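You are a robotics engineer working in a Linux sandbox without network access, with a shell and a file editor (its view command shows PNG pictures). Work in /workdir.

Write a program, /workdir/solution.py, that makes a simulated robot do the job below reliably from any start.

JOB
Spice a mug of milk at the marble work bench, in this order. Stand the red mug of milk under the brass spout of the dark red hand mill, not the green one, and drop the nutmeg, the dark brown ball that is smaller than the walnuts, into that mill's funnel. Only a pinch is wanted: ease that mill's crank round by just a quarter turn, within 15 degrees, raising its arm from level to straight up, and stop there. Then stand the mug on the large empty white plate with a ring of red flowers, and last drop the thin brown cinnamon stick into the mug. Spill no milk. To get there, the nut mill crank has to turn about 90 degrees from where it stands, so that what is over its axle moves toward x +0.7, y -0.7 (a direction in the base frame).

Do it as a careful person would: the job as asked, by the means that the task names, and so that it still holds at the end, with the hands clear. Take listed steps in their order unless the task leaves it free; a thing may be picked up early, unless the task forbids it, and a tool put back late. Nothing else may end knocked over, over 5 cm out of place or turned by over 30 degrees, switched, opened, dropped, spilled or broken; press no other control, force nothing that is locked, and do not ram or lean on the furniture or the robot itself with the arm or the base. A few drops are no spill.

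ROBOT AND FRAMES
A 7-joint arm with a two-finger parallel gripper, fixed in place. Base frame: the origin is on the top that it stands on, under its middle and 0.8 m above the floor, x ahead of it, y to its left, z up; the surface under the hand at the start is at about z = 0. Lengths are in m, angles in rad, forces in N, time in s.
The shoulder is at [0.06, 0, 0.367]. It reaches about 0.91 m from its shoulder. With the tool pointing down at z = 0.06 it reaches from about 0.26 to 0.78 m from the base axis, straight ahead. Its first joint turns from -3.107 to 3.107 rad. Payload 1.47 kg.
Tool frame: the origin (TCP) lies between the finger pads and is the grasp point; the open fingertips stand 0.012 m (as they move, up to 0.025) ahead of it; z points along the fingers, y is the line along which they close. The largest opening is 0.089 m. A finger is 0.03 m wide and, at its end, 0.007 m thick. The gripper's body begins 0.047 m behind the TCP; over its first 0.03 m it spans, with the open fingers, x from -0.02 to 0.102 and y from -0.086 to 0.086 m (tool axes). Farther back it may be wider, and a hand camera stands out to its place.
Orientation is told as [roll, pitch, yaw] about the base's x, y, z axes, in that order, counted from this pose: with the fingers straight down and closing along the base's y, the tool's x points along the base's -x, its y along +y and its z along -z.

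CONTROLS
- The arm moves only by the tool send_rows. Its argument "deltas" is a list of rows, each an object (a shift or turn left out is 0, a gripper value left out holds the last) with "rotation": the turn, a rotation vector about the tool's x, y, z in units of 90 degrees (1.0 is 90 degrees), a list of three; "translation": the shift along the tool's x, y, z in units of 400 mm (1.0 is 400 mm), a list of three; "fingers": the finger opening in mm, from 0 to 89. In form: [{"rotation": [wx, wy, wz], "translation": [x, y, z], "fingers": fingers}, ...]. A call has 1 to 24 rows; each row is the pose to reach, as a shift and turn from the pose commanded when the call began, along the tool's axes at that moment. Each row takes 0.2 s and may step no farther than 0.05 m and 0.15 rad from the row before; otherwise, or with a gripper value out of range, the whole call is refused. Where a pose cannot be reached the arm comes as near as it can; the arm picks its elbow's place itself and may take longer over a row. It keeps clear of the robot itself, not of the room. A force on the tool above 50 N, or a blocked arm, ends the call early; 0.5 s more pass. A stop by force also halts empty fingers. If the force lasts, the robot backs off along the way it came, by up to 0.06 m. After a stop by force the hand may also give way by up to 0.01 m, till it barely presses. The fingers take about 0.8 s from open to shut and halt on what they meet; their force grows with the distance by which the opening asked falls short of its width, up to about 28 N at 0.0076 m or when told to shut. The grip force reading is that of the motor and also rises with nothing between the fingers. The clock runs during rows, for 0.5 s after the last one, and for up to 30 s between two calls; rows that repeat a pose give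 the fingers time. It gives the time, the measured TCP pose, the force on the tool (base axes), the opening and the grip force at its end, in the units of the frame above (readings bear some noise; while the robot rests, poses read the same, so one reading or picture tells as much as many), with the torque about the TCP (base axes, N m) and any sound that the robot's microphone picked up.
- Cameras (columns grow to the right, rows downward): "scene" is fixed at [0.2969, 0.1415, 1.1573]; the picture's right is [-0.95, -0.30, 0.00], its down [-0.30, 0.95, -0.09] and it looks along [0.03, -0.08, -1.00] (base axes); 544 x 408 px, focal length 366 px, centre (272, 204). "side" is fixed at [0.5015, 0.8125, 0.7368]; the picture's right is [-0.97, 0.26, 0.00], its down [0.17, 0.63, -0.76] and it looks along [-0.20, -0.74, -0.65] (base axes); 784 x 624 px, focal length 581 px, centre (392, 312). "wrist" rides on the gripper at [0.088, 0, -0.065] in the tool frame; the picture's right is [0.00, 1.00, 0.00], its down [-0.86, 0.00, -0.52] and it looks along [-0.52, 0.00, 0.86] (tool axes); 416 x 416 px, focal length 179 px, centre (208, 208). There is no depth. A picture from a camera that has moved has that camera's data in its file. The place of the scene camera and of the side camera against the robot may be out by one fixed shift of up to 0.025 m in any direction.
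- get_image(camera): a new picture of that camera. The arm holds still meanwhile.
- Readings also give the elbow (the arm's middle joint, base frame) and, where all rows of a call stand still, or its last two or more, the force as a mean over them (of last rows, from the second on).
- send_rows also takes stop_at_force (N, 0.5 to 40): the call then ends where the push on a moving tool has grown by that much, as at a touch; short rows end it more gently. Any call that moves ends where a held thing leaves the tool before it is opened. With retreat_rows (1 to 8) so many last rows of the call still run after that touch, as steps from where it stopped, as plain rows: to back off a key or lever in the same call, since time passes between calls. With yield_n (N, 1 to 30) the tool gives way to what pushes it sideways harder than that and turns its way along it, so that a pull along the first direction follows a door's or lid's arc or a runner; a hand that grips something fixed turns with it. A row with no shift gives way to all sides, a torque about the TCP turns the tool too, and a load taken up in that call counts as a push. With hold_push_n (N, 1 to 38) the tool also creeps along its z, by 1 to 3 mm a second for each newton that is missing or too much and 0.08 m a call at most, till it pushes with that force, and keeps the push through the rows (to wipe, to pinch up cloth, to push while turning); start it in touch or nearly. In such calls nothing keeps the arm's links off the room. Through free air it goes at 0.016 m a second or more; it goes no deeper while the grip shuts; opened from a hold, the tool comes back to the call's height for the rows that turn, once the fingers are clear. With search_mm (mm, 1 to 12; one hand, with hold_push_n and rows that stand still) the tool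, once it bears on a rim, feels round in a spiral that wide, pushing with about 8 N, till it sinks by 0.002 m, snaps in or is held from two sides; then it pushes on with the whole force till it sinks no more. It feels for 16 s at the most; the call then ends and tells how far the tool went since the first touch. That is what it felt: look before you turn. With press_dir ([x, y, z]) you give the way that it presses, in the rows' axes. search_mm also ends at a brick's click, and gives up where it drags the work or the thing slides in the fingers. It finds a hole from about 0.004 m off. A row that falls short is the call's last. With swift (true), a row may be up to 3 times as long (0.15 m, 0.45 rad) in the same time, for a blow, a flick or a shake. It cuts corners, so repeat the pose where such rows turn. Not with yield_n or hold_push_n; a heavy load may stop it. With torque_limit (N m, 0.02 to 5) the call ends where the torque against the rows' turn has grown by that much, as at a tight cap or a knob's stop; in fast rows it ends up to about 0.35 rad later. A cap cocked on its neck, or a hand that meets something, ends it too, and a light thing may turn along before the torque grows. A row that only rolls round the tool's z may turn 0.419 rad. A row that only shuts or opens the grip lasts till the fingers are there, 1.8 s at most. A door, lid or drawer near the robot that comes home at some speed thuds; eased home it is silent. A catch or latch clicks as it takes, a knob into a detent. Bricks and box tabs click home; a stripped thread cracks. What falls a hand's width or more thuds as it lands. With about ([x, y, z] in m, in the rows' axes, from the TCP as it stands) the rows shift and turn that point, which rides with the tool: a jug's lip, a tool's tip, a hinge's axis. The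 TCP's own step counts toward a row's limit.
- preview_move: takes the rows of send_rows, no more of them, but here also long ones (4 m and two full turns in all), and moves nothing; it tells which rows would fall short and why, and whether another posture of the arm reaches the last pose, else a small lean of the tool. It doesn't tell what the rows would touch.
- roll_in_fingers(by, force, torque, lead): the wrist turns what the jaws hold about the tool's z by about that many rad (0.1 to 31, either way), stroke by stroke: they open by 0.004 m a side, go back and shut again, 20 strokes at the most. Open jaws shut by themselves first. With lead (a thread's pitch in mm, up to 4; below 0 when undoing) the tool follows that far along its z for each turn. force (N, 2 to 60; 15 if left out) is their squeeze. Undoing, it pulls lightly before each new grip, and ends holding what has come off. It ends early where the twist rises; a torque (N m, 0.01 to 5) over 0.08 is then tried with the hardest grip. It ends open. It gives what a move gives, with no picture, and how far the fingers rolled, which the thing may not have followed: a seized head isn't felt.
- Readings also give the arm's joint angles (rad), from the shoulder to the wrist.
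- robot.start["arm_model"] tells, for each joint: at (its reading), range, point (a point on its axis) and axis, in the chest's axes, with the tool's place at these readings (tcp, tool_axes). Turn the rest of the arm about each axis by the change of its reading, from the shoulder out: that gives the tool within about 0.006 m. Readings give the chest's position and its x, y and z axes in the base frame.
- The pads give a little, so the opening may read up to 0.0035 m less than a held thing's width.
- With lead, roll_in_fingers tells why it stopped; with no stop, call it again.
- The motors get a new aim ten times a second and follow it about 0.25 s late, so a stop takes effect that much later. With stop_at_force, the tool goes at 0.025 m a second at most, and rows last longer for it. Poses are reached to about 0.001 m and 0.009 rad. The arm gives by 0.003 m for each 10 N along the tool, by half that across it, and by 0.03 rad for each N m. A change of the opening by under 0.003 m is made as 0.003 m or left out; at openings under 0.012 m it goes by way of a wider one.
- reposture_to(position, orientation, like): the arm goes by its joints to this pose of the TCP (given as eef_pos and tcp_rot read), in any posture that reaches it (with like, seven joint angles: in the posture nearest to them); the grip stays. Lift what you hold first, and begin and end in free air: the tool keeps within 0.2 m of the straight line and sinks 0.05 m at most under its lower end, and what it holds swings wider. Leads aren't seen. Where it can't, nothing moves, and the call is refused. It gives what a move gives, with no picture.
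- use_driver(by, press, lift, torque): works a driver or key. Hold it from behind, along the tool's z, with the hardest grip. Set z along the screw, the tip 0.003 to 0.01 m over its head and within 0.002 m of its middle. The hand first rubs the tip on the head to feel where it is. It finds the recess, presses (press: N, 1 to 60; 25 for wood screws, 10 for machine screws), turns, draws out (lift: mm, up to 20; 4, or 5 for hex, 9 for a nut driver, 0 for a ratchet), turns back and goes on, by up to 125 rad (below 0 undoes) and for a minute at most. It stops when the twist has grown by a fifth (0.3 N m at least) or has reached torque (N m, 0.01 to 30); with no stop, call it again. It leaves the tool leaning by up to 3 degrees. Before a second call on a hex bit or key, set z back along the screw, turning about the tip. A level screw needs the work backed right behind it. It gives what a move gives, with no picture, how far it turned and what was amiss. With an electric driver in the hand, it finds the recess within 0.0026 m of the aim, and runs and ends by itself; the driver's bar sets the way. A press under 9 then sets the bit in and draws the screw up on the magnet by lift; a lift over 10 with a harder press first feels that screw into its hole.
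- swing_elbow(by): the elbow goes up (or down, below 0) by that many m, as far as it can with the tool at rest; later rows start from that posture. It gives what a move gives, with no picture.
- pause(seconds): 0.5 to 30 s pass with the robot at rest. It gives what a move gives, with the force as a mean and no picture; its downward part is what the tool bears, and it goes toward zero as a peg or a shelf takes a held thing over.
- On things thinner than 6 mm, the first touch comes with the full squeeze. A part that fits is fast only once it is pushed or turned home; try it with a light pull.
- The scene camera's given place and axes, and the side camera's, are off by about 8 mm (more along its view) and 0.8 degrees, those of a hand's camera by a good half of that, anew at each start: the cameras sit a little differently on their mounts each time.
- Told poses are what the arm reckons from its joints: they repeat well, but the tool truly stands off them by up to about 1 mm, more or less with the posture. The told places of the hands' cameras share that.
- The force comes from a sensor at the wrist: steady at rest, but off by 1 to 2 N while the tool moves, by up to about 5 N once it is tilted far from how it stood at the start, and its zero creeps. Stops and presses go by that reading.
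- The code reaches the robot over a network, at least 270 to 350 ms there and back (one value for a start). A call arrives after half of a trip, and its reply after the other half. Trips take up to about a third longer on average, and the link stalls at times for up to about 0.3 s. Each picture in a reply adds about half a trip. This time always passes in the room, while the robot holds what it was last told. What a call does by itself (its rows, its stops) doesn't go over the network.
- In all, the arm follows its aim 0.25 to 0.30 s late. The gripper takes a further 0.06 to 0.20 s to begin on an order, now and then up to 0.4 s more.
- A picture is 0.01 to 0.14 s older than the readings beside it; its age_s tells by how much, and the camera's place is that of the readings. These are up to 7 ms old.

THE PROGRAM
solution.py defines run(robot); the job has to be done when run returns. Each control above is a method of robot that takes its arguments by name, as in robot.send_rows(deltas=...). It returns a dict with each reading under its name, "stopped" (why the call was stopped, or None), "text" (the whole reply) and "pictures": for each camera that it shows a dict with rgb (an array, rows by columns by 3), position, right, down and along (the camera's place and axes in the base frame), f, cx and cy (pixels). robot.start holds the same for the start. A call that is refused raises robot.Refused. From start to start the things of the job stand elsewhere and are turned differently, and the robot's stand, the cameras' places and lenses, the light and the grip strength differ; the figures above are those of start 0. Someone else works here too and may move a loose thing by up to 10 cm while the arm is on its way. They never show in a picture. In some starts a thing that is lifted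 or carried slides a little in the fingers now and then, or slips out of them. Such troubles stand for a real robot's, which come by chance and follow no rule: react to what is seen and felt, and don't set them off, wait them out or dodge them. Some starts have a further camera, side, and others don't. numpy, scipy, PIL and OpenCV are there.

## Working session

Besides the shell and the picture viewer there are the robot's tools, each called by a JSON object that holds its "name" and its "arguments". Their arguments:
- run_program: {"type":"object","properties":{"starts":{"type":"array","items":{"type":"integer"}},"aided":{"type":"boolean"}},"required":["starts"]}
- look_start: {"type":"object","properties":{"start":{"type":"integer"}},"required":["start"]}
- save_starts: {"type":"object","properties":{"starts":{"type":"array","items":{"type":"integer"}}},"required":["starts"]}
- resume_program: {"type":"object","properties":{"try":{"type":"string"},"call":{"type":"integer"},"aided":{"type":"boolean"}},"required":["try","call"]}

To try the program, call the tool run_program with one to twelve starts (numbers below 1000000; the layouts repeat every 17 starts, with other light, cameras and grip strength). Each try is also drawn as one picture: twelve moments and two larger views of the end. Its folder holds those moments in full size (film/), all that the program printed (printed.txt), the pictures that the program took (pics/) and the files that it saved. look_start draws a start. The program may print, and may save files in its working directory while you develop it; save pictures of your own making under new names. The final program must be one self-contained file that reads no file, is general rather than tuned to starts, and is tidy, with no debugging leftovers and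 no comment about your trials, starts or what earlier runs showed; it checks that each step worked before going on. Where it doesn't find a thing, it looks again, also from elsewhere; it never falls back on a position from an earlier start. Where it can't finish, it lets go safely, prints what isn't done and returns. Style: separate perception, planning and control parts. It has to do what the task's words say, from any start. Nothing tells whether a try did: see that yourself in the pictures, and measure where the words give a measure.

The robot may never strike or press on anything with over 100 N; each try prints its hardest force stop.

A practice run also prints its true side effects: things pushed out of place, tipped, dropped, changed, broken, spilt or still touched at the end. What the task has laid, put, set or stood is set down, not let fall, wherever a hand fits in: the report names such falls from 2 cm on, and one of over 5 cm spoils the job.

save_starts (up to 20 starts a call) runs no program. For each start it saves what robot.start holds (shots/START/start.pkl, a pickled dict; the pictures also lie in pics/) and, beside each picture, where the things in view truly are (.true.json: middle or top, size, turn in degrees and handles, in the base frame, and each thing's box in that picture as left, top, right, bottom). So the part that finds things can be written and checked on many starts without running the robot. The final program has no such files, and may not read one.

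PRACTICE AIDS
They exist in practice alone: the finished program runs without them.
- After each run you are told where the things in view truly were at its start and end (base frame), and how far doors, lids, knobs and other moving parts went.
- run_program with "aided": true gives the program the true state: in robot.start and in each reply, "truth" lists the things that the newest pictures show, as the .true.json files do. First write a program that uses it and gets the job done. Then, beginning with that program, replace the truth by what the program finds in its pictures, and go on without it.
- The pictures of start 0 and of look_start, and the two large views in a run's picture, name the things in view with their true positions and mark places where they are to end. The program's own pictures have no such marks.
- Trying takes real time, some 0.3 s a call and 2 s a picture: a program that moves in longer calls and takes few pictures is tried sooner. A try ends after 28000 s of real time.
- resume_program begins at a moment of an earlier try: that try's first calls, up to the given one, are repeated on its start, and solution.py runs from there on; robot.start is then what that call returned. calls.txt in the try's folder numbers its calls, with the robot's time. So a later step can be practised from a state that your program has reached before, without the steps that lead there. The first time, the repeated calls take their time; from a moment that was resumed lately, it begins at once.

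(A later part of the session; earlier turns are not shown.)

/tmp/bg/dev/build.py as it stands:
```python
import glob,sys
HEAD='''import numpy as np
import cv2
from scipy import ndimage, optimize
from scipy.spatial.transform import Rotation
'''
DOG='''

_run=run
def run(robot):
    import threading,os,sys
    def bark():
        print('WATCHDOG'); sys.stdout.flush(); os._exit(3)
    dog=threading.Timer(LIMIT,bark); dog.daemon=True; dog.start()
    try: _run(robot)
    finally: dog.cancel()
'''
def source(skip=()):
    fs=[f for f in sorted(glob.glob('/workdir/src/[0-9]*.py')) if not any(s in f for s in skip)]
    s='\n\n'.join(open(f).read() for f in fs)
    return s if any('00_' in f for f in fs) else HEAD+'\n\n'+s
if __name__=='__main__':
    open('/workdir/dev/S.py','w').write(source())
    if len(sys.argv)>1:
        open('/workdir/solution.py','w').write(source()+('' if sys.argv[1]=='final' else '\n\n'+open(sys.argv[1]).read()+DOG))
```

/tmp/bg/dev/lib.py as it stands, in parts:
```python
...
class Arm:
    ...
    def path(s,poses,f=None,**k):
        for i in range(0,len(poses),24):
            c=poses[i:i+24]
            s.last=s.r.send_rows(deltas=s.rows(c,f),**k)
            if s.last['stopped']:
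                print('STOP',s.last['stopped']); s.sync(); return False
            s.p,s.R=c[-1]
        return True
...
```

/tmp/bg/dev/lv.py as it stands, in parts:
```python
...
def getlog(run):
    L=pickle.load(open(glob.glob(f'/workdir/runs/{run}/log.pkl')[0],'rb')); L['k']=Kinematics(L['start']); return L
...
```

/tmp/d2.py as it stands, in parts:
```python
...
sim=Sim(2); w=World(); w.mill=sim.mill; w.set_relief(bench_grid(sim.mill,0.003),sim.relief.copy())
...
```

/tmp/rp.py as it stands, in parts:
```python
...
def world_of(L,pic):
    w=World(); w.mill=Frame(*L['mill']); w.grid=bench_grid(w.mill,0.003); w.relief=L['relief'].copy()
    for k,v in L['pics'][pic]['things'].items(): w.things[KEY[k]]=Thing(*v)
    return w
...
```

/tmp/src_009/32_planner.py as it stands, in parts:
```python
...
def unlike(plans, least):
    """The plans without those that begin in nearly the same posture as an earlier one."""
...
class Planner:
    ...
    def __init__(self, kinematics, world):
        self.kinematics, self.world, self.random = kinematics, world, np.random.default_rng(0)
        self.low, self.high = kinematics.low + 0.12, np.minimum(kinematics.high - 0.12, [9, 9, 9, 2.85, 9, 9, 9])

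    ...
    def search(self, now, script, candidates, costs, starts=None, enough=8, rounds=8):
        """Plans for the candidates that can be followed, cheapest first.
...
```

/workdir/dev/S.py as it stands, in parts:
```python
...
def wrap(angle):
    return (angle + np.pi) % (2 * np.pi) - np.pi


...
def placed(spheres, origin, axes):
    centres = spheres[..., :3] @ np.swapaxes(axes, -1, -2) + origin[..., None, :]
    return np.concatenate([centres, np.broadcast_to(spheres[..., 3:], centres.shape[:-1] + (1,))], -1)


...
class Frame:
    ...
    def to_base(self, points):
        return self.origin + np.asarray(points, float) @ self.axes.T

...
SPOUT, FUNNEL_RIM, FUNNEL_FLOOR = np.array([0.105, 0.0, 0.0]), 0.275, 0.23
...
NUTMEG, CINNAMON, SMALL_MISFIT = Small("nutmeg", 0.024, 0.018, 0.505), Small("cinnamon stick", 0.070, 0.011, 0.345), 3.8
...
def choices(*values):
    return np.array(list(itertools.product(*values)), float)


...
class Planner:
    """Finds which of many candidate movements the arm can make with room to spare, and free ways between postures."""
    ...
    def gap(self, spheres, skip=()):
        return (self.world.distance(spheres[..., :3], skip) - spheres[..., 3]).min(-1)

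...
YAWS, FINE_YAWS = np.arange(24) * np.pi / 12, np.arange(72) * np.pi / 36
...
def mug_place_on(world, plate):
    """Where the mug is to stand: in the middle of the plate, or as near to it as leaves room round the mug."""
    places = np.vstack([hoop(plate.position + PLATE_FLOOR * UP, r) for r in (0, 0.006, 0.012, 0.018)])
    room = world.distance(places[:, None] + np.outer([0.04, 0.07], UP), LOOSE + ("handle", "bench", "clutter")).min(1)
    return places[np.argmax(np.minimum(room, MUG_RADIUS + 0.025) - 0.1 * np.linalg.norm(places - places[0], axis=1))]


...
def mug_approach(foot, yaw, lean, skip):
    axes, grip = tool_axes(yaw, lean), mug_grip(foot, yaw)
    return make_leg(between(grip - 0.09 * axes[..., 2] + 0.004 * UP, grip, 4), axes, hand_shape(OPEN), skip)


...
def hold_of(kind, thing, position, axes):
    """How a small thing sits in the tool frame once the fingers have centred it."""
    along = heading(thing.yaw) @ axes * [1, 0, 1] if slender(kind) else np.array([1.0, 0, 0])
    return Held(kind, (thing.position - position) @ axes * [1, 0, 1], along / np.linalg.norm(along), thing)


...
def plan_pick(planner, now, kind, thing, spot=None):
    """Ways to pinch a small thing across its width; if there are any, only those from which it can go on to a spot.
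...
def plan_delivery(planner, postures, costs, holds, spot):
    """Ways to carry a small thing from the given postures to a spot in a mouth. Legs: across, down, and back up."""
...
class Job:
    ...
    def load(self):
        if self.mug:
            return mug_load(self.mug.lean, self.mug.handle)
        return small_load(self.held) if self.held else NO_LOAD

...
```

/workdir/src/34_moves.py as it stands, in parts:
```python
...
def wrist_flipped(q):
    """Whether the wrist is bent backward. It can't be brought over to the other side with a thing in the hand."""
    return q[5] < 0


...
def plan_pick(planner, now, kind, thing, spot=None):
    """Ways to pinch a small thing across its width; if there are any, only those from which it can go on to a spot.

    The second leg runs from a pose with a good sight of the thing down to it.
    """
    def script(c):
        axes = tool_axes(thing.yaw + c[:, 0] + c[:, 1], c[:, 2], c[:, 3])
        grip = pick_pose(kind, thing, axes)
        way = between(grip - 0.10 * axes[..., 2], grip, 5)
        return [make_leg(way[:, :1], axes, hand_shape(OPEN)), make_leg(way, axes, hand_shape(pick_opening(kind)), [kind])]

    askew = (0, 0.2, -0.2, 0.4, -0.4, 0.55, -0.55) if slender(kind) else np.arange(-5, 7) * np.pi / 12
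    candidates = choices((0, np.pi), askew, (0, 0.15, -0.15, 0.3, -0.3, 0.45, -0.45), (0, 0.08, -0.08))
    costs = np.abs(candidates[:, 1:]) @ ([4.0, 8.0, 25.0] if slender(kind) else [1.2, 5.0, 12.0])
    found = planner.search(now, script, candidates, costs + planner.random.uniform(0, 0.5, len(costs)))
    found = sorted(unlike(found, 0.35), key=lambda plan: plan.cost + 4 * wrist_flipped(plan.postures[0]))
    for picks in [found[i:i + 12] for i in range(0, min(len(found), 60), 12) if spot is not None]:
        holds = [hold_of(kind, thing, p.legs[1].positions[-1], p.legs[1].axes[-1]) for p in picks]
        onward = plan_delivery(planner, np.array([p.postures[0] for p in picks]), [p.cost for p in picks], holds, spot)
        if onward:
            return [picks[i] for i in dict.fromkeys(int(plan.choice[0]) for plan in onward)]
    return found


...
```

```bash
cd /workdir; export OMP_NUM_THREADS=1 OPENBLAS_NUM_THREADS=1; cat > /tmp/rp2.py <<'E'
import sys; sys.path.insert(0,'/tmp')
from rp import *
for run in ('45','38'):
    L=getlog('009_start'+run)
    i=[j for j,c in enumerate(L['calls']) if 'pick' in c['where'] and c['name']=='reposture_to' and 'locate' not in c['where']][0]
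    q=np.array([c for c in L['calls'][:i] if 'joint angles' in c.get('reply',{})][-1]['reply']['joint angles'])
    pic=[j for j,p in enumerate(L['pics']) if p['call']>i][0]
    w=world_of(L,pic); mouth=w.mill.to_base([0,0,FUNNEL_FLOOR+0.028]); print(run,w.things[NUTMEG],mouth,w.mill.yaw,L['k'].low,L['k'].high)
    pl=Planner(L['k'],w)
    P=plan_pick(pl,q,NUTMEG,w.things[NUTMEG],None)
    for p in P[:40]:
        held=hold_of(NUTMEG,w.things[NUTMEG],p.legs[1].positions[-1],p.legs[1].axes[-1])
        D=plan_delivery(pl,p.postures[:1],[0.],[held],mouth)
        print(round(p.cost,1),p.choice.round(2),p.postures[0].round(1),len(D))
E
python3 /tmp/rp2.py
```

```text
45 Thing(position=array([ 0.294, -0.021,  0.009]), yaw=np.float64(2.0959450347688495)) [ 0.686 -0.191  0.258] 2.357694490192345 [-3.054 -2.025 -3.054 -0.052 -3.054 -1.658 -3.054] [3.054 2.059 3.054 3.159 3.054 3.107 3.054]
2.1 [ 3.14  0.   -0.15  0.  ] [ 0.7  0.5 -1.1  2.5 -2.3 -0.7 -0.1] 0
2.4 [ 3.14  0.   -0.3   0.  ] [ 0.2  0.5 -0.8  2.3 -2.4 -0.8 -0.1] 0
2.6 [ 3.14  0.    0.   -0.08] [ 1.   0.5 -1.3  2.5 -2.4 -0.7  0.2] 0
2.8 [ 3.14  0.79 -0.15  0.  ] [ 0.7  0.5 -1.   2.4 -2.5 -0.7 -0.6] 0
3.1 [ 3.14  0.   -0.3   0.  ] [-0.1  0.4 -0.4  2.3 -2.7 -0.8  0.2] 0
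3.2 [ 3.14 -0.79  0.   -0.08] [ 0.7  0.3 -0.9  2.5 -2.6 -0.6  1.2] 0
3.3 [ 3.14 -0.52  0.   -0.08] [ 1.   0.5 -1.3  2.5 -2.3 -0.7  0.6] 0
3.6 [ 0.   -0.52  0.    0.08] [ 0.7  0.3 -0.9  2.5 -2.7 -0.6 -2.2] 0
7.8 [ 3.14  0.   -0.3   0.  ] [-0.7 -0.1  0.4  2.8  0.4  0.7 -2.7] 41
3.8 [ 0.   -0.79 -0.15  0.  ] [ 1.1  0.4 -1.2  2.5 -2.7 -0.5 -1.7] 0
4.1 [3.14 0.26 0.   0.  ] [ 0.6  0.2 -0.7  2.6 -2.9 -0.5  0.4] 0
4.4 [ 3.14 -0.52 -0.15  0.  ] [ 0.6  0.4 -1.2  2.6 -2.3 -0.6  0.3] 0
4.8 [ 0.   -1.05  0.    0.  ] [ 0.6  0.2 -0.8  2.6 -2.9 -0.5 -1.5] 0
9.1 [ 3.14  0.   -0.3   0.  ] [ 1.4  1.  -1.6  2.7  1.2  1.4  2.9] 18
5.2 [ 3.14  0.    0.15 -0.08] [ 1.4  0.5 -1.5  2.6 -2.4 -0.6  0.4] 0
9.2 [ 3.14  0.   -0.3   0.  ] [-0.3 -0.1  0.   2.8  0.3  0.7 -2.7] 45
5.5 [0.   1.05 0.   0.  ] [ 1.1  0.6 -1.5  2.7 -2.1 -0.7  1.8] 0
5.6 [ 3.14 -0.26 -0.15  0.  ] [-0.4  0.2  0.1  2.5 -2.9 -0.5  0.8] 0
5.7 [ 0.   -0.26 -0.3   0.  ] [ 1.6  0.4 -1.3  2.6 -2.8 -0.4 -1.8] 0
5.8 [ 3.14 -0.52  0.15  0.  ] [ 1.4  0.6 -1.5  2.6 -2.3 -0.6  0.8] 0
5.9 [ 0.   -0.52  0.    0.08] [ 2.1 -0.4 -2.   2.5  2.5 -0.6 -0.9] 0
6.0 [ 0.   -0.52 -0.15  0.  ] [-0.1  0.2  0.4  2.6  2.7 -0.5 -0.9] 0
6.1 [ 0.   -0.79 -0.15  0.  ] [-0.4  0.2  0.7  2.5  2.6 -0.6 -0.5] 0
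6.5 [ 3.14 -0.26  0.15  0.  ] [ 0.1  0.1  0.2  2.6  2.7 -0.4  2. ] 0
6.5 [3.14 0.   0.3  0.  ] [ 1.8  0.5 -1.6  2.7 -2.6 -0.4  0.7] 0
6.5 [ 0.    0.   -0.15  0.  ] [ 0.5  0.1 -0.2  2.7  2.8 -0.4 -1.5] 0
6.6 [ 3.14 -0.26 -0.15  0.  ] [-1.2  0.4  1.1  2.5  2.8 -0.6  1.5] 0
6.7 [ 3.14  0.52 -0.15  0.  ] [-0.9  0.4  0.8  2.4  2.8 -0.6  0.8] 0
7.2 [ 3.14 -0.26  0.   -0.08] [-0.4  0.2  0.4  2.5  2.9 -0.5  1.5] 0
7.5 [ 3.14 -0.26  0.3   0.  ] [-1.6 -0.5  1.8  2.6 -2.8 -0.4  1.3] 0
7.8 [ 3.14  0.79 -0.15  0.  ] [-0.6  0.3  0.5  2.4  2.9 -0.6  0.4] 0
8.1 [3.14 0.52 0.15 0.  ] [ 0.4 -0.  -0.3  2.7  2.8 -0.3  1. ] 0
8.2 [ 3.14 -0.79  0.    0.  ] [-0.8  0.2  0.8  2.6  2.8 -0.5  2.1] 0
8.2 [ 0.    0.   -0.15  0.  ] [ 1.4  0.2 -1.3  2.7 -2.9 -0.4 -2.2] 0
8.7 [3.14 1.31 0.   0.  ] [-1.1  0.3  1.2  2.6  2.6 -0.5  0.3] 0
12.9 [3.14 0.   0.15 0.  ] [-1.7 -0.2  1.7  2.7 -2.8 -0.4  0.8] 0
38 Thing(position=array([0.197, 0.026, 0.009]), yaw=np.float64(1.7107320331134406)) [ 0.689 -0.19   0.258] 2.335694490192345 [-3.054 -2.025 -3.054 -0.052 -3.054 -1.658 -3.054] [3.054 2.059 3.054 3.159 3.054 3.107 3.054]
5.9 [ 3.14  0.79 -0.45  0.  ] [ 0.2  0.5 -0.6  2.5 -2.6 -0.8 -0.2] 0
6.3 [ 0.   -0.79 -0.45  0.  ] [-0.1  0.6  0.8  2.5  2.5 -0.9  0.4] 0
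7.3 [ 3.14 -1.31  0.3   0.  ] [ 1.2  0.5 -1.1  2.6 -2.6 -0.7  2.4] 0
11.4 [ 0.   -1.31 -0.45  0.  ] [-1.5  0.4  1.7  2.8 -0.6  1.  -2.8] 37
11.6 [ 3.14  0.52 -0.45 -0.08] [-2.2  1.7  1.5  2.8 -1.2  1.7 -1.5] 5
7.7 [ 3.14  1.31 -0.3   0.  ] [-0.9  0.5  1.1  2.6  2.6 -0.7  0.8] 2
7.8 [ 0.   -0.79 -0.3   0.08] [ 1.4  0.5 -1.1  2.6 -2.7 -0.7 -1.1] 0
8.1 [0.   1.05 0.3  0.08] [-0.8  0.4  1.   2.5  2.8 -0.7 -2.2] 0
8.1 [ 0.   -0.79 -0.3   0.08] [-0.1  0.3  0.6  2.5  2.8 -0.7 -0.1] 0
8.2 [0.   1.31 0.3  0.  ] [ 0.8  0.4 -0.9  2.6 -2.6 -0.7  2.7] 0
8.5 [ 3.14  0.26 -0.3  -0.08] [ 0.2  0.2 -0.7  2.7 -2.6 -0.6  0.3] 0
8.6 [ 3.14  0.52 -0.3   0.  ] [ 0.7  0.4 -1.2  2.7 -2.4 -0.7 -0.3] 0
13.0 [ 3.14  1.31 -0.45  0.  ] [ 1.9  0.4 -1.7  2.8  0.6  1.   2.8] 24
9.1 [ 0.   -1.05 -0.45  0.  ] [ 0.4  0.5  0.1  2.4  3.  -0.8 -0. ] 0
9.2 [ 3.14  1.31 -0.45  0.  ] [ 0.1  0.5 -0.1  2.3 -3.  -0.8 -0. ] 0
9.3 [ 0.   -1.31 -0.45  0.  ] [ 0.6  0.5 -0.4  2.3 -3.  -0.8 -0.3] 0
9.8 [0.   0.52 0.3  0.08] [-0.2  0.2 -0.   2.6 -2.9 -0.6 -2.7] 0
9.8 [ 3.14 -0.79  0.3   0.08] [-0.3  0.4  1.1  2.7  2.5 -0.7 -2.6] 0
11.5 [ 0.    0.52  0.3  -0.08] [ 1.4 -0.7 -1.6  2.8  2.4 -0.7 -1.6] 8
12.3 [0.   1.31 0.15 0.08] [ 1.4  0.3 -1.4  2.7 -2.6 -0.6  2.9] 0
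```

```bash
cd /workdir; export OMP_NUM_THREADS=1 OPENBLAS_NUM_THREADS=1; ls runs | tr '\n' ' '; cat > /tmp/q4.py <<'E'
import sys; sys.path.insert(0,'/workdir/dev')
import pickle,glob,numpy as np
np.set_printoptions(precision=2,suppress=True,linewidth=200)
for f in sorted(glob.glob('/workdir/runs/*/log.pkl')):
    try: L=pickle.load(open(f,'rb'))
    except Exception as e: print(f,'x'); continue
    if 'calls' not in L: continue
    Q=np.array([c['reply']['joint angles'] for c in L['calls'] if 'joint angles' in c.get('reply',{})])
    if not len(Q): continue
    ref=[np.array(c['args'].get('like')) for c in L['calls'] if 'refused' in c and 'bring_over' not in c.get('where',[]) and c['args'].get('like')]
    print(f.split('/')[-2],'q4max',Q[:,3].max(),Q[np.argmax(Q[:,3])],'refused',*ref[:3])
E
python3 /tmp/q4.py; grep -l -i "refus" runs/*/printed.txt | head -20
```

```text
002_start0 003_start4 004_start9 005_start0 005_start15 006_start1 006_start12 006_start16 006_start3 006_start5 006_start6 006_start7 006_start8 007_start2 008_start17 008_start18 008_start20 008_start21 008_start26 008_start27 008_start28 008_start30 009_start34 009_start35 009_start37 009_start38 009_start39 009_start41 009_start44 009_start45 009_start46 009_start47 009_start48 009_start49 006_start1 q4max 2.669 [ 0.04  0.04 -0.04  2.67 -0.26  0.52 -0.81] refused
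006_start12 q4max 2.63 [-0.26 -0.4   0.68  2.63 -0.67  1.31 -1.83] refused [-0.49  0.06  0.68  2.36  1.48  0.06  0.34] [ 0.06  0.55  1.23  2.1   0.99 -0.25 -0.89]
006_start16 q4max 2.623 [-1.58  0.58  1.01  2.62 -0.86  0.72 -2.49] refused
006_start3 q4max 2.539 [-2.23 -0.83  0.34  2.54  0.15  1.62  2.69] refused
006_start5 q4max 2.833 [ 0.63  0.39 -0.62  2.83  0.83 -0.91 -1.44] refused [ 0.14  0.59  0.65  1.99  1.34  0.37 -2.18]
006_start6 q4max 2.566 [-1.8  -0.27  0.1   2.57  2.65 -0.76 -1.61] refused [-0.67  0.59  0.5   1.57  1.46 -0.18 -0.07] [-2.36  0.12  0.06  2.1   1.5  -0.03 -1.49] [-2.59  0.29 -0.02  2.29  1.37 -0.15 -0.23]
006_start7 q4max 2.599 [-0.47  0.58 -0.28  2.6  -2.09 -0.41 -0.3 ] refused [-0.05  0.17 -0.26  1.88 -0.3   0.67  0.69]
006_start8 q4max 2.539 [ 1.17 -0.83 -0.32  2.54 -0.13  1.62 -2.69] refused [ 0.98  0.36 -0.64  1.85 -1.55  0.33 -1.37]
008_start17 q4max 2.588 [0.12 0.11 0.65 2.59 0.04 0.75 0.29] refused
008_start18 q4max 2.737 [-0.63 -0.15  0.33  2.74 -2.23  0.63  1.06] refused [ 0.88  0.31 -0.07  2.   -1.39  0.23  1.8 ] [ 1.03  0.31 -0.23  2.   -1.36  0.22  1.78] [ 0.67  0.22 -0.01  2.13 -1.25  0.09  1.6 ]
008_start20 q4max 2.625 [ 1.29  0.71 -0.78  2.62 -2.21 -0.44  1.77] refused
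008_start21 q4max 2.789 [ 0.48 -0.03 -0.1   2.79  0.    0.39 -0.36] refused
008_start26 q4max 2.726 [-0.61  0.3   0.39  2.73 -0.09  0.26 -2.39] refused
008_start27 q4max 2.557 [-1.88 -0.77 -0.09  2.56  0.13  1.49 -2.22] refused
008_start28 q4max 2.81 [-0.25  0.21  0.04  2.81  0.6   0.39 -2.87] refused [ 0.62  0.93 -0.02  0.95  0.17  1.21  1.86] [ 0.7   0.93 -0.17  0.95  0.3   1.23  1.81] [ 0.74  0.94 -0.25  0.94  0.37  1.24  1.78]
008_start30 q4max 2.648 [-0.83 -0.21  0.23  2.65 -2.18  0.24  0.78] refused
009_start34 q4max 2.635 [ 0.17  0.47  0.52  2.63 -0.44  0.42  0.62] refused
009_start35 q4max 2.595 [-1.9  -0.59  0.18  2.6   0.18  1.53  2.44] refused
009_start37 q4max 2.608 [-0.55 -0.17  0.01  2.61 -2.28  0.23  0.87] refused
009_start38 q4max 2.632 [-0.15  0.68 -0.37  2.63 -2.18 -0.5  -0.57] refused
009_start39 q4max 2.59 [-0.99 -0.19  0.46  2.59 -2.33  0.18  0.99] refused
009_start41 q4max 2.683 [-0.38  0.47  0.42  2.68  2.07 -0.2  -0.2 ] refused
009_start44 q4max 2.752 [-2.61  0.7   1.89  2.75 -2.17  0.64  0.24] refused
009_start45 q4max 2.606 [ 0.24  0.63 -0.68  2.61 -1.84 -0.48 -0.61] refused
009_start46 q4max 2.889 [-0.12 -0.31 -0.07  2.89 -2.04  0.72  0.93] refused
009_start47 q4max 2.869 [-0.91  0.4   0.7   2.87  0.72 -1.26  1.33] refused
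009_start48 q4max 2.794 [-0.91 -0.57  0.32  2.79 -1.29  0.9   1.67] refused
009_start49 q4max 2.824 [-1.09  0.18  1.04  2.82  0.63 -0.27  1.37] refused
runs/002_start0/printed.txt
runs/005_start0/printed.txt
runs/006_start12/printed.txt
runs/006_start5/printed.txt
runs/006_start6/printed.txt
runs/006_start7/printed.txt
runs/006_start8/printed.txt
```

```bash
cd /workdir; cat runs/007_start2/printed.txt | cut -c1-250 | head -40; ls runs/007_start2 /tmp/d2*; cat runs/007_start2/calls.txt | head -30 | cut -c1-200
```

```text
/tmp/d2.py
/tmp/d2.txt
/tmp/d2b.py
/tmp/d2c.py
/tmp/d2d.py
/tmp/d2e.py

runs/007_start2:
picscat: runs/007_start2/printed.txt: No such file or directory
cat: runs/007_start2/calls.txt: No such file or directory
```

{"name": "look_start", "arguments": {"start": 2}}

```text
t: 0.0
eef_pos: [0.3076, -0.0905, 0.5057]
tcp_rot: [0.0, 0.0, 0.002]
ft_force: [0.0, 0.0, 0.0]
moment: [0.0, 0.0, 0.0]
width: 0.0888
grasp_force: 0.1
joint angles: [-1.384, -0.876, 0.517, 2.075, 0.405, 1.85, 2.222]
elbow: [0.0491, 0.1969, 0.59]
chest position: [-0.0001, -0.0, 0.367]
chest axes: [[1.0, -0.0002, 0.0], [0.0002, 1.0, 0.0], [0.0, 0.0, 1.0]]
pictures: runs/010_start2/pics/000_scene.png, runs/010_start2/pics/000_wrist.png, runs/010_start2/pics/000_side.png
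```

View /workdir/runs/010_start2/pics/000_side.png

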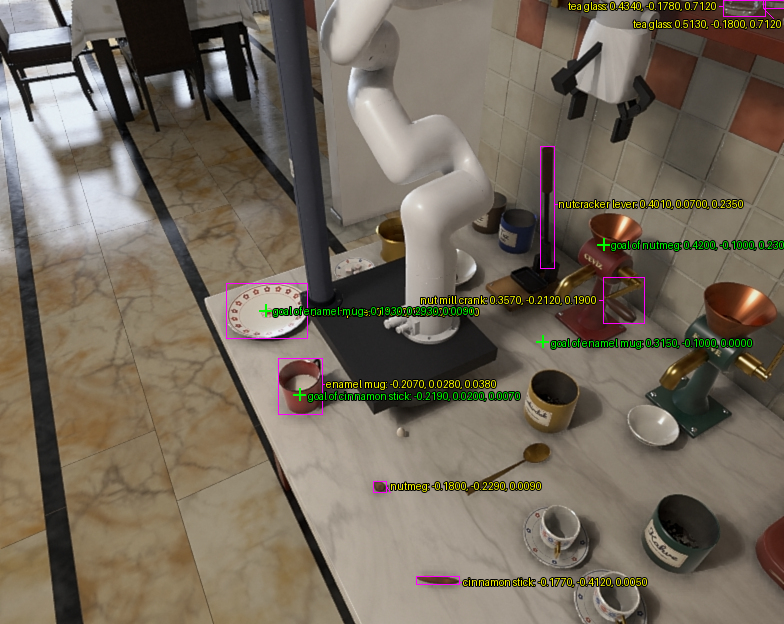

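View /workdir/runs/010_start2/pics/000_scene.png

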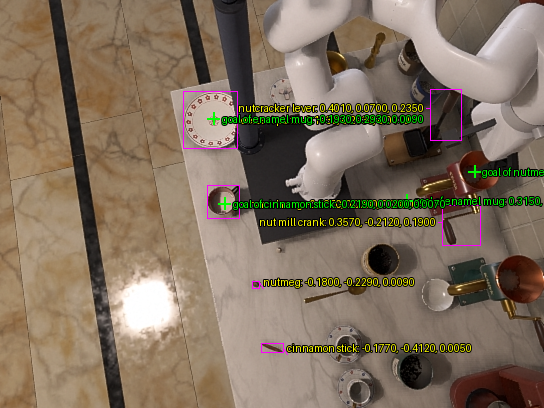

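```bash
cd /workdir; cat /tmp/d2e.py; cat dev/data.py
```

```text
exec(open('/tmp/d2.py').read().split('for lean in')[0])
pl.high[3]=2.95
now=np.array([-1.384, -0.876, 0.517, 2.075, 0.405, 1.85, 2.222])
def show(name,P,n=6): print(name,len(P),*[f"\n     {p.cost:.1f} {p.choice.round(2)} {p.postures[0].round(1)}" for p in unlike(P,0.7)[:n]])
w.place('mug',Thing(goal,0.0))
show('crank',plan_crank(pl,now,w.mill,0,np.pi/2),3)
show('nut',plan_pick(pl,now,NUTMEG,sim.things[NUTMEG],w.mill.to_base([0,0,0.258])),2)
pg=mug_place_on(w,sim.things['plate']); print(pg)
for lean in (0,0.3,-0.3,0.66,-0.66,0.78,-1.2):
    P=pl.search(now,lambda c:[mug_approach(pg,c[:,0],lean,skip+('plate',))],choices(YAWS),0*YAWS,enough=1e9); show(f'plate {lean}',P,4)
w.place('mug',Thing(pg,0.0))
show('drop',plan_drop(pl,now,Held(CINNAMON,np.array([0,0,0.02]),np.array([1.,0,0]),None),pg+0.079*UP))
st=w.mill.to_base([0.172,0,0]); w.place('mug',Thing(st,0.0))
for lean in (0,0.3,-0.3,0.66,0.78):
    P=pl.search(now,lambda c:[mug_approach(st,c[:,0],lean,skip+('plate',))],choices(FINE_YAWS),0*FINE_YAWS,enough=1e9); print('stage',lean,sorted(set(int(np.degrees(wrap(p.choice[0]))) for p in P)))
for lean in (0.66,0.72,0.78):
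    P=pl.search(now,lambda c:[mug_approach(goal,c[:,0],lean,skip+('plate',))],choices(FINE_YAWS),0*FINE_YAWS,enough=1e9); print('goal',lean,sorted(set(int(np.degrees(wrap(p.choice[0]))) for p in P)))
import json,pickle,numpy as np,os
def load(s):
    d=pickle.load(open(f'/workdir/shots/{s}/start.pkl','rb'))
    T={}
    for c in d['pictures']:
        for t in json.load(open(f'/workdir/shots/{s}/pics/000_{c}.true.json'))['things']:
            T.setdefault(t['name'],t)
    return d,T
def millframe(T):
    h=np.array(T['nut mill hopper']['top'][:2]); sp=np.array(T['spot under the nut mill spout']['top'][:2])
    a=np.radians(T['nut mill hopper']['yaw']-90)
    u=np.array([np.cos(a),np.sin(a)]); w=np.array([-u[1],u[0]])
    return h,u,w
def proj(p,X):
    X=np.asarray(X,float)-p['position']
    z=X@p['along']
    return np.stack([p['cx']+p['f']*(X@p['right'])/z,p['cy']+p['f']*(X@p['down'])/z],-1)
```

```bash
cd /workdir; export OMP_NUM_THREADS=1 OPENBLAS_NUM_THREADS=1; python3 - <<'E'
def sub(f,a,b):
    s=open(f).read(); assert s.count(a)==1,(f,a,s.count(a)); open(f,'w').write(s.replace(a,b))
sub('src/34_moves.py','''    found = planner.search(now, script, candidates, costs + planner.random.uniform(0, 0.5, len(costs)))
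    found = sorted(unlike(found, 0.35), key=lambda plan: plan.cost + 4 * wrist_flipped(plan.postures[0]))
    for picks in [found[i:i + 12] for i in range(0, min(len(found), 60), 12) if spot is not None]:
''','''    found = unlike(planner.search(now, script, candidates, costs + planner.random.uniform(0, 0.5, len(costs)), enough=150), 0.35)
    sides = [[plan for plan in found if wrist_flipped(plan.postures[0]) == flipped] for flipped in (False, True)]
    for picks in [side[i:i + 8] for side in sides for i in range(0, min(len(side), 24), 8) if spot is not None]:
''')
sub('src/32_planner.py','''self.low, self.high = kinematics.low + 0.12, np.minimum(kinematics.high - 0.12, [9, 9, 9, 2.85, 9, 9, 9])''','''self.low, self.high = kinematics.low + 0.12, np.minimum(kinematics.high - 0.12, [9, 9, 9, 2.97, 9, 9, 9])''')
E
python3 dev/build.py; python3 /tmp/rp.py; cat /tmp/d2.py
```

```text
35 [ 0.3  0.7 -0.7  1.8 -2.6 -1.2 -0.2] 8 5.1 [ 1.1  0.1 -1.1  2.6 -0.   0.5 -0.8] deliv 43 route 1 1.5
35 [ 0.3  0.7 -0.7  1.8 -2.6 -1.2 -0.2] 8 4.7 [ 0.6  0.1 -0.6  2.6 -0.1  0.5 -0.7] deliv 46 route 1 1.4
35 [ 0.3  0.7 -0.7  1.8 -2.6 -1.2 -0.2] 8 4.4 [-0.1  0.   0.1  2.7 -0.3  0.5 -0.9] deliv 45 route 1 1.3
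38 [-0.6  0.5  0.6  2.  -0.7  0.8 -1.4] 7 7.2 [ 0.  -0.1  0.4  2.9 -0.1  0.8 -0.2] deliv 49 route 1 1.4
38 [-0.6  0.5  0.6  2.  -0.7  0.8 -1.4] 8 7.3 [ 0.1 -0.1  0.3  2.9 -0.1  0.8 -0.2] deliv 45 route 1 1.3
38 [-0.6  0.5  0.6  2.  -0.7  0.8 -1.4] 8 7.2 [ 0.2 -0.1  0.2  2.9 -0.1  0.8 -0.1] deliv 47 route 1 1.3
45 [ 0.5  0.9 -1.1  1.7 -2.2 -0.9 -0.3] 7 6.5 [ 0.  -0.2 -0.2  2.9  0.1  0.6 -2.3] deliv 44 route 2 1.5
45 [ 0.5  0.9 -1.1  1.7 -2.2 -0.9 -0.3] 8 6.5 [ 1.1 -0.4 -1.5  2.7 -0.3  0.7 -2.4] deliv 39 route 2 1.2
45 [ 0.5  0.9 -1.1  1.7 -2.2 -0.9 -0.3] 7 6.0 [ 1.2 -0.8 -1.5  2.8 -1.1  1.   0.7] deliv 23 route 1 1.4
34 [-0.1  0.   0.9  2.5  0.   0.8  0.1] 7 2.1 [-0.1  0.1  0.9  2.6 -0.   0.8  0.3] deliv 45 route 1 1.2
34 [-0.1  0.   0.9  2.5  0.   0.8  0.1] 8 2.1 [-0.1  0.1  0.9  2.6  0.1  0.7  0.4] deliv 41 route 1 1.1
34 [-0.1  0.   0.9  2.5  0.   0.8  0.1] 8 2.1 [-0.1  0.1  0.9  2.6  0.1  0.7  0.4] deliv 40 route 1 1.2
41 [-0.6  0.2  1.   2.5  2.6 -0.9 -0.2] 5 6.7 [-0.3 -0.  -0.3  2.8  0.4  0.8  0.4] deliv 40 route 2 1.5
41 [-0.6  0.2  1.   2.5  2.6 -0.9 -0.2] 5 6.7 [-0.8 -0.   0.2  2.8  0.4  0.8  0.3] deliv 40 route 2 1.5
41 [-0.6  0.2  1.   2.5  2.6 -0.9 -0.2] 5 6.4 [-0.8 -0.   0.1  2.8  0.4  0.8  0.4] deliv 42 route 2 1.4
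46 [ 0.2  0.1 -0.4  2.6 -2.6 -0.8  0.6] 7 4.7 [ 1.3  0.2 -0.8  2.5  0.1  0.9 -0.3] deliv 37 route 1 1.3
46 [ 0.2  0.1 -0.4  2.6 -2.6 -0.8  0.6] 6 4.6 [ 0.8 -0.  -0.4  2.7 -0.   0.7 -0. ] deliv 46 route 1 1.2
46 [ 0.2  0.1 -0.4  2.6 -2.6 -0.8  0.6] 7 4.3 [ 0.1  0.2  0.3  2.5 -0.2  0.9 -0.1] deliv 41 route 1 1.3
import sys; sys.path.insert(0,'/workdir/dev')
from dry import *
np.set_printoptions(precision=3,suppress=True,linewidth=200)
sim=Sim(2); w=World(); w.mill=sim.mill; w.set_relief(bench_grid(sim.mill,0.003),sim.relief.copy())
for n,t in sim.things.items(): w.place(n,t); print(called(n),t)
print('mill',sim.mill.origin,sim.mill.yaw)
pl=Planner(sim.k,w); goal=sim.mill.to_base(SPOUT+[0.002,0,0]); print(goal)
now=sim.q; skip=('mug','handle')
for lean in (0.78,0.66,0.55,0.95,-0.78,-1.0,-1.2,-1.4):
    hand=hand_shape(0.076,mug_load(lean,0))[:-3]
    yaws=np.arange(48)*np.pi/24
    res=[]
    for name,f in (('at',lambda y:[make_leg(between(mug_grip(goal,y),mug_grip(goal,y)+0.014*UP,2),tool_axes(y,lean),hand_shape(OPEN),skip)]),
        ('slide.09',lambda y:[make_leg(between(mug_grip(goal,y)+0.014*UP-0.09*heading(y),mug_grip(goal,y)+0.014*UP,4),tool_axes(y,lean),hand,skip)]),
        ('slide.04',lambda y:[make_leg(between(mug_grip(goal,y)+0.014*UP-0.04*heading(y),mug_grip(goal,y)+0.014*UP,4),tool_axes(y,lean),hand,skip)]),
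        ('back',lambda y:[mug_approach(goal,y,lean,skip)])):
        legs=f(yaws); room=np.min([pl.gap(placed(l.hand,l.positions,l.axes),l.skip).min(1) for l in legs],0)
        P=pl.search(now,lambda c:f(c[:,0]),choices(yaws),np.zeros(48),enough=1e9)
        rel=lambda y:sorted(set(int(round(np.degrees(wrap(a-sim.mill.yaw-np.pi)))) for a in y))
        print(lean,name,'hand',rel(yaws[room>0]),'arm',rel([p.choice[0] for p in P]))
```

```bash
cd /workdir; export OMP_NUM_THREADS=1 OPENBLAS_NUM_THREADS=1; cat > /tmp/e1.py <<'E'
exec(open('/tmp/d2.py').read().split('for lean in')[0])
def rng(y):
    y=sorted(set(int(round(np.degrees(wrap(a)))) for a in y)); out=[]
    for a in y:
        if out and a-out[-1][1]<=5: out[-1][1]=a
        else: out.append([a,a])
    return out
pg=mug_place_on(w,sim.things['plate']); m=sim.things['mug']
for name,foot in (('start',m.position),('goal',goal),('goal+8',sim.mill.to_base(SPOUT+[0.010,0,0])),('plate',pg)):
  for lean in (0.3,0.42,0.54,0.66,0.78,0.9,-0.3,-0.54,-0.78):
    f=lambda y:[mug_approach(foot,y,lean,skip+('plate',))]
    room=np.min([pl.gap(placed(l.hand,l.positions,l.axes),l.skip).min(1) for l in f(FINE_YAWS)],0)
    P=pl.search(now,lambda c:f(c[:,0]),choices(FINE_YAWS),0*FINE_YAWS,enough=1e9)
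    print(name,lean,'hand',rng(FINE_YAWS[room>0]),round(room.max(),3),'arm',rng([p.choice[0] for p in P]),'norm',rng([p.choice[0] for p in P if p.postures[0][5]>0]))
E
python3 /tmp/e1.py
```

```text
mug Thing(position=array([-0.219,  0.02 ,  0.   ]), yaw=np.float64(0.5934119456780721))
plate Thing(position=array([-0.193,  0.293,  0.   ]), yaw=np.float64(-1.1868238913561442))
nutmeg Thing(position=array([-0.18 , -0.229,  0.009]), yaw=np.float64(2.2863813201125716))
cinnamon stick Thing(position=array([-0.177, -0.412,  0.005]), yaw=np.float64(2.5656340004316642))
mill [ 0.42 -0.1   0.  ] -3.141592653589793
[ 0.313 -0.1    0.   ]
start 0.3 hand [[-65, 65]] 0.052 arm [[-45, 65]] norm [[-45, 65]]
start 0.42 hand [[-70, 70]] 0.052 arm [[-65, -65], [-50, -45], [-35, 70]] norm [[-65, -65], [-50, -45], [-35, 70]]
start 0.54 hand [[-70, 70]] 0.052 arm [[-60, 5], [15, 70]] norm [[-60, 5], [15, 70]]
start 0.66 hand [[-70, 70]] 0.052 arm [[-70, -60], [-50, 70]] norm [[-70, -60], [-50, 70]]
start 0.78 hand [[-70, 70]] 0.052 arm [[-70, 70]] norm [[-70, 70]]
start 0.9 hand [[-75, 75]] 0.052 arm [[-75, 5], [15, 75]] norm [[-75, 5], [15, 75]]
start -0.3 hand [[-180, -120], [-45, 45], [120, 175]] 0.031 arm [[-175, -120], [120, 140], [155, 155], [170, 170]] norm [[-175, -120], [155, 155], [170, 170]]
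start -0.54 hand [[-180, -115], [115, 175]] 0.049 arm [[-175, -115], [135, 140], [155, 155], [175, 175]] norm [[-175, -115]]
start -0.78 hand [[-180, -110], [110, 175]] 0.052 arm [[-180, -110], [110, 115], [130, 130], [140, 175]] norm [[-180, -110], [110, 115], [130, 130], [140, 175]]
goal 0.3 hand [] -0.019 arm [] norm []
goal 0.42 hand [] -0.014 arm [] norm []
goal 0.54 hand [] -0.005 arm [] norm []
goal 0.66 hand [[-70, -30], [25, 25]] 0.005 arm [[25, 25]] norm []
goal 0.78 hand [[-55, -45]] 0.003 arm [] norm []
goal 0.9 hand [] -0.0 arm [] norm []
goal -0.3 hand [] -0.024 arm [] norm []
goal -0.54 hand [] -0.007 arm [] norm []
goal -0.78 hand [] -0.007 arm [] norm []
goal+8 0.3 hand [] -0.015 arm [] norm []
goal+8 0.42 hand [] -0.009 arm [] norm []
goal+8 0.54 hand [[-35, -20], [20, 30]] 0.001 arm [[20, 25]] norm []
goal+8 0.66 hand [[-70, -35], [25, 25]] 0.01 arm [[-65, -60], [25, 25]] norm []
goal+8 0.78 hand [[-60, -45], [25, 25]] 0.003 arm [[-60, -60], [25, 25]] norm []
goal+8 0.9 hand [[25, 25]] 0.002 arm [[25, 25]] norm [[25, 25]]
goal+8 -0.3 hand [] -0.017 arm [] norm []
goal+8 -0.54 hand [] -0.002 arm [] norm []
goal+8 -0.78 hand [] -0.004 arm [] norm []
plate 0.3 hand [[-180, -170], [-150, 45], [65, 100], [165, 175]] 0.052 arm [[-145, -145], [-110, -110], [-45, -35]] norm [[-110, -110], [-45, -35]]
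plate 0.42 hand [[-180, -175], [-150, 45], [70, 95], [165, 175]] 0.052 arm [[-135, -115], [-100, -100], [-30, -30], [-20, -10], [170, 175]] norm [[-135, -115], [-100, -100], [-30, -30], [-15, -10]]
plate 0.54 hand [[-150, 45]] 0.052 arm [[-150, -125], [-115, -110], [-90, -70], [35, 35]] norm [[-150, -150], [-140, -125], [-115, -115], [-85, -70]]
plate 0.66 hand [[-150, 50]] 0.052 arm [[-150, -125], [-105, -100], [-80, -75], [35, 45]] norm [[-145, -125], [-105, -100], [-80, -75], [35, 45]]
plate 0.78 hand [[-150, 50]] 0.052 arm [[-150, -135], [-125, -115], [-105, -90], [-5, -5], [25, 50]] norm [[-150, -135], [-125, -115], [-105, -90], [-5, -5], [25, 50]]
plate 0.9 hand [[-155, 55]] 0.052 arm [[-150, -110], [-100, -90], [-55, -55], [35, 55]] norm [[-150, -145], [-135, -110], [-100, -90], [-55, -55], [35, 50]]
plate -0.3 hand [[-180, -140], [-125, -65], [-35, 20], [40, 175]] 0.043 arm [[-160, -160], [-150, -140], [-125, -115], [45, 45], [65, 65], [85, 90], [105, 110], [130, 130], [155, 155]] norm [[-160, -160], [-150, -140], [-125, -115], [65, 65], [85, 90], [105, 110], [130, 130], [155, 155]]
plate -0.54 hand [[-180, -140], [-110, -85], [-10, 10], [35, 175]] 0.051 arm [[-150, -140], [0, 0], [45, 45], [55, 65], [95, 115], [145, 150], [170, 170]] norm [[-150, -140], [45, 45], [60, 65], [95, 95], [105, 115], [145, 150], [170, 170]]
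plate -0.78 hand [[-180, -135], [30, 175]] 0.052 arm [[-180, -180], [-150, -135], [30, 30], [40, 90], [155, 155], [170, 175]] norm [[-180, -180], [-145, -135], [30, 30], [40, 45], [55, 90], [155, 155], [170, 175]]
```

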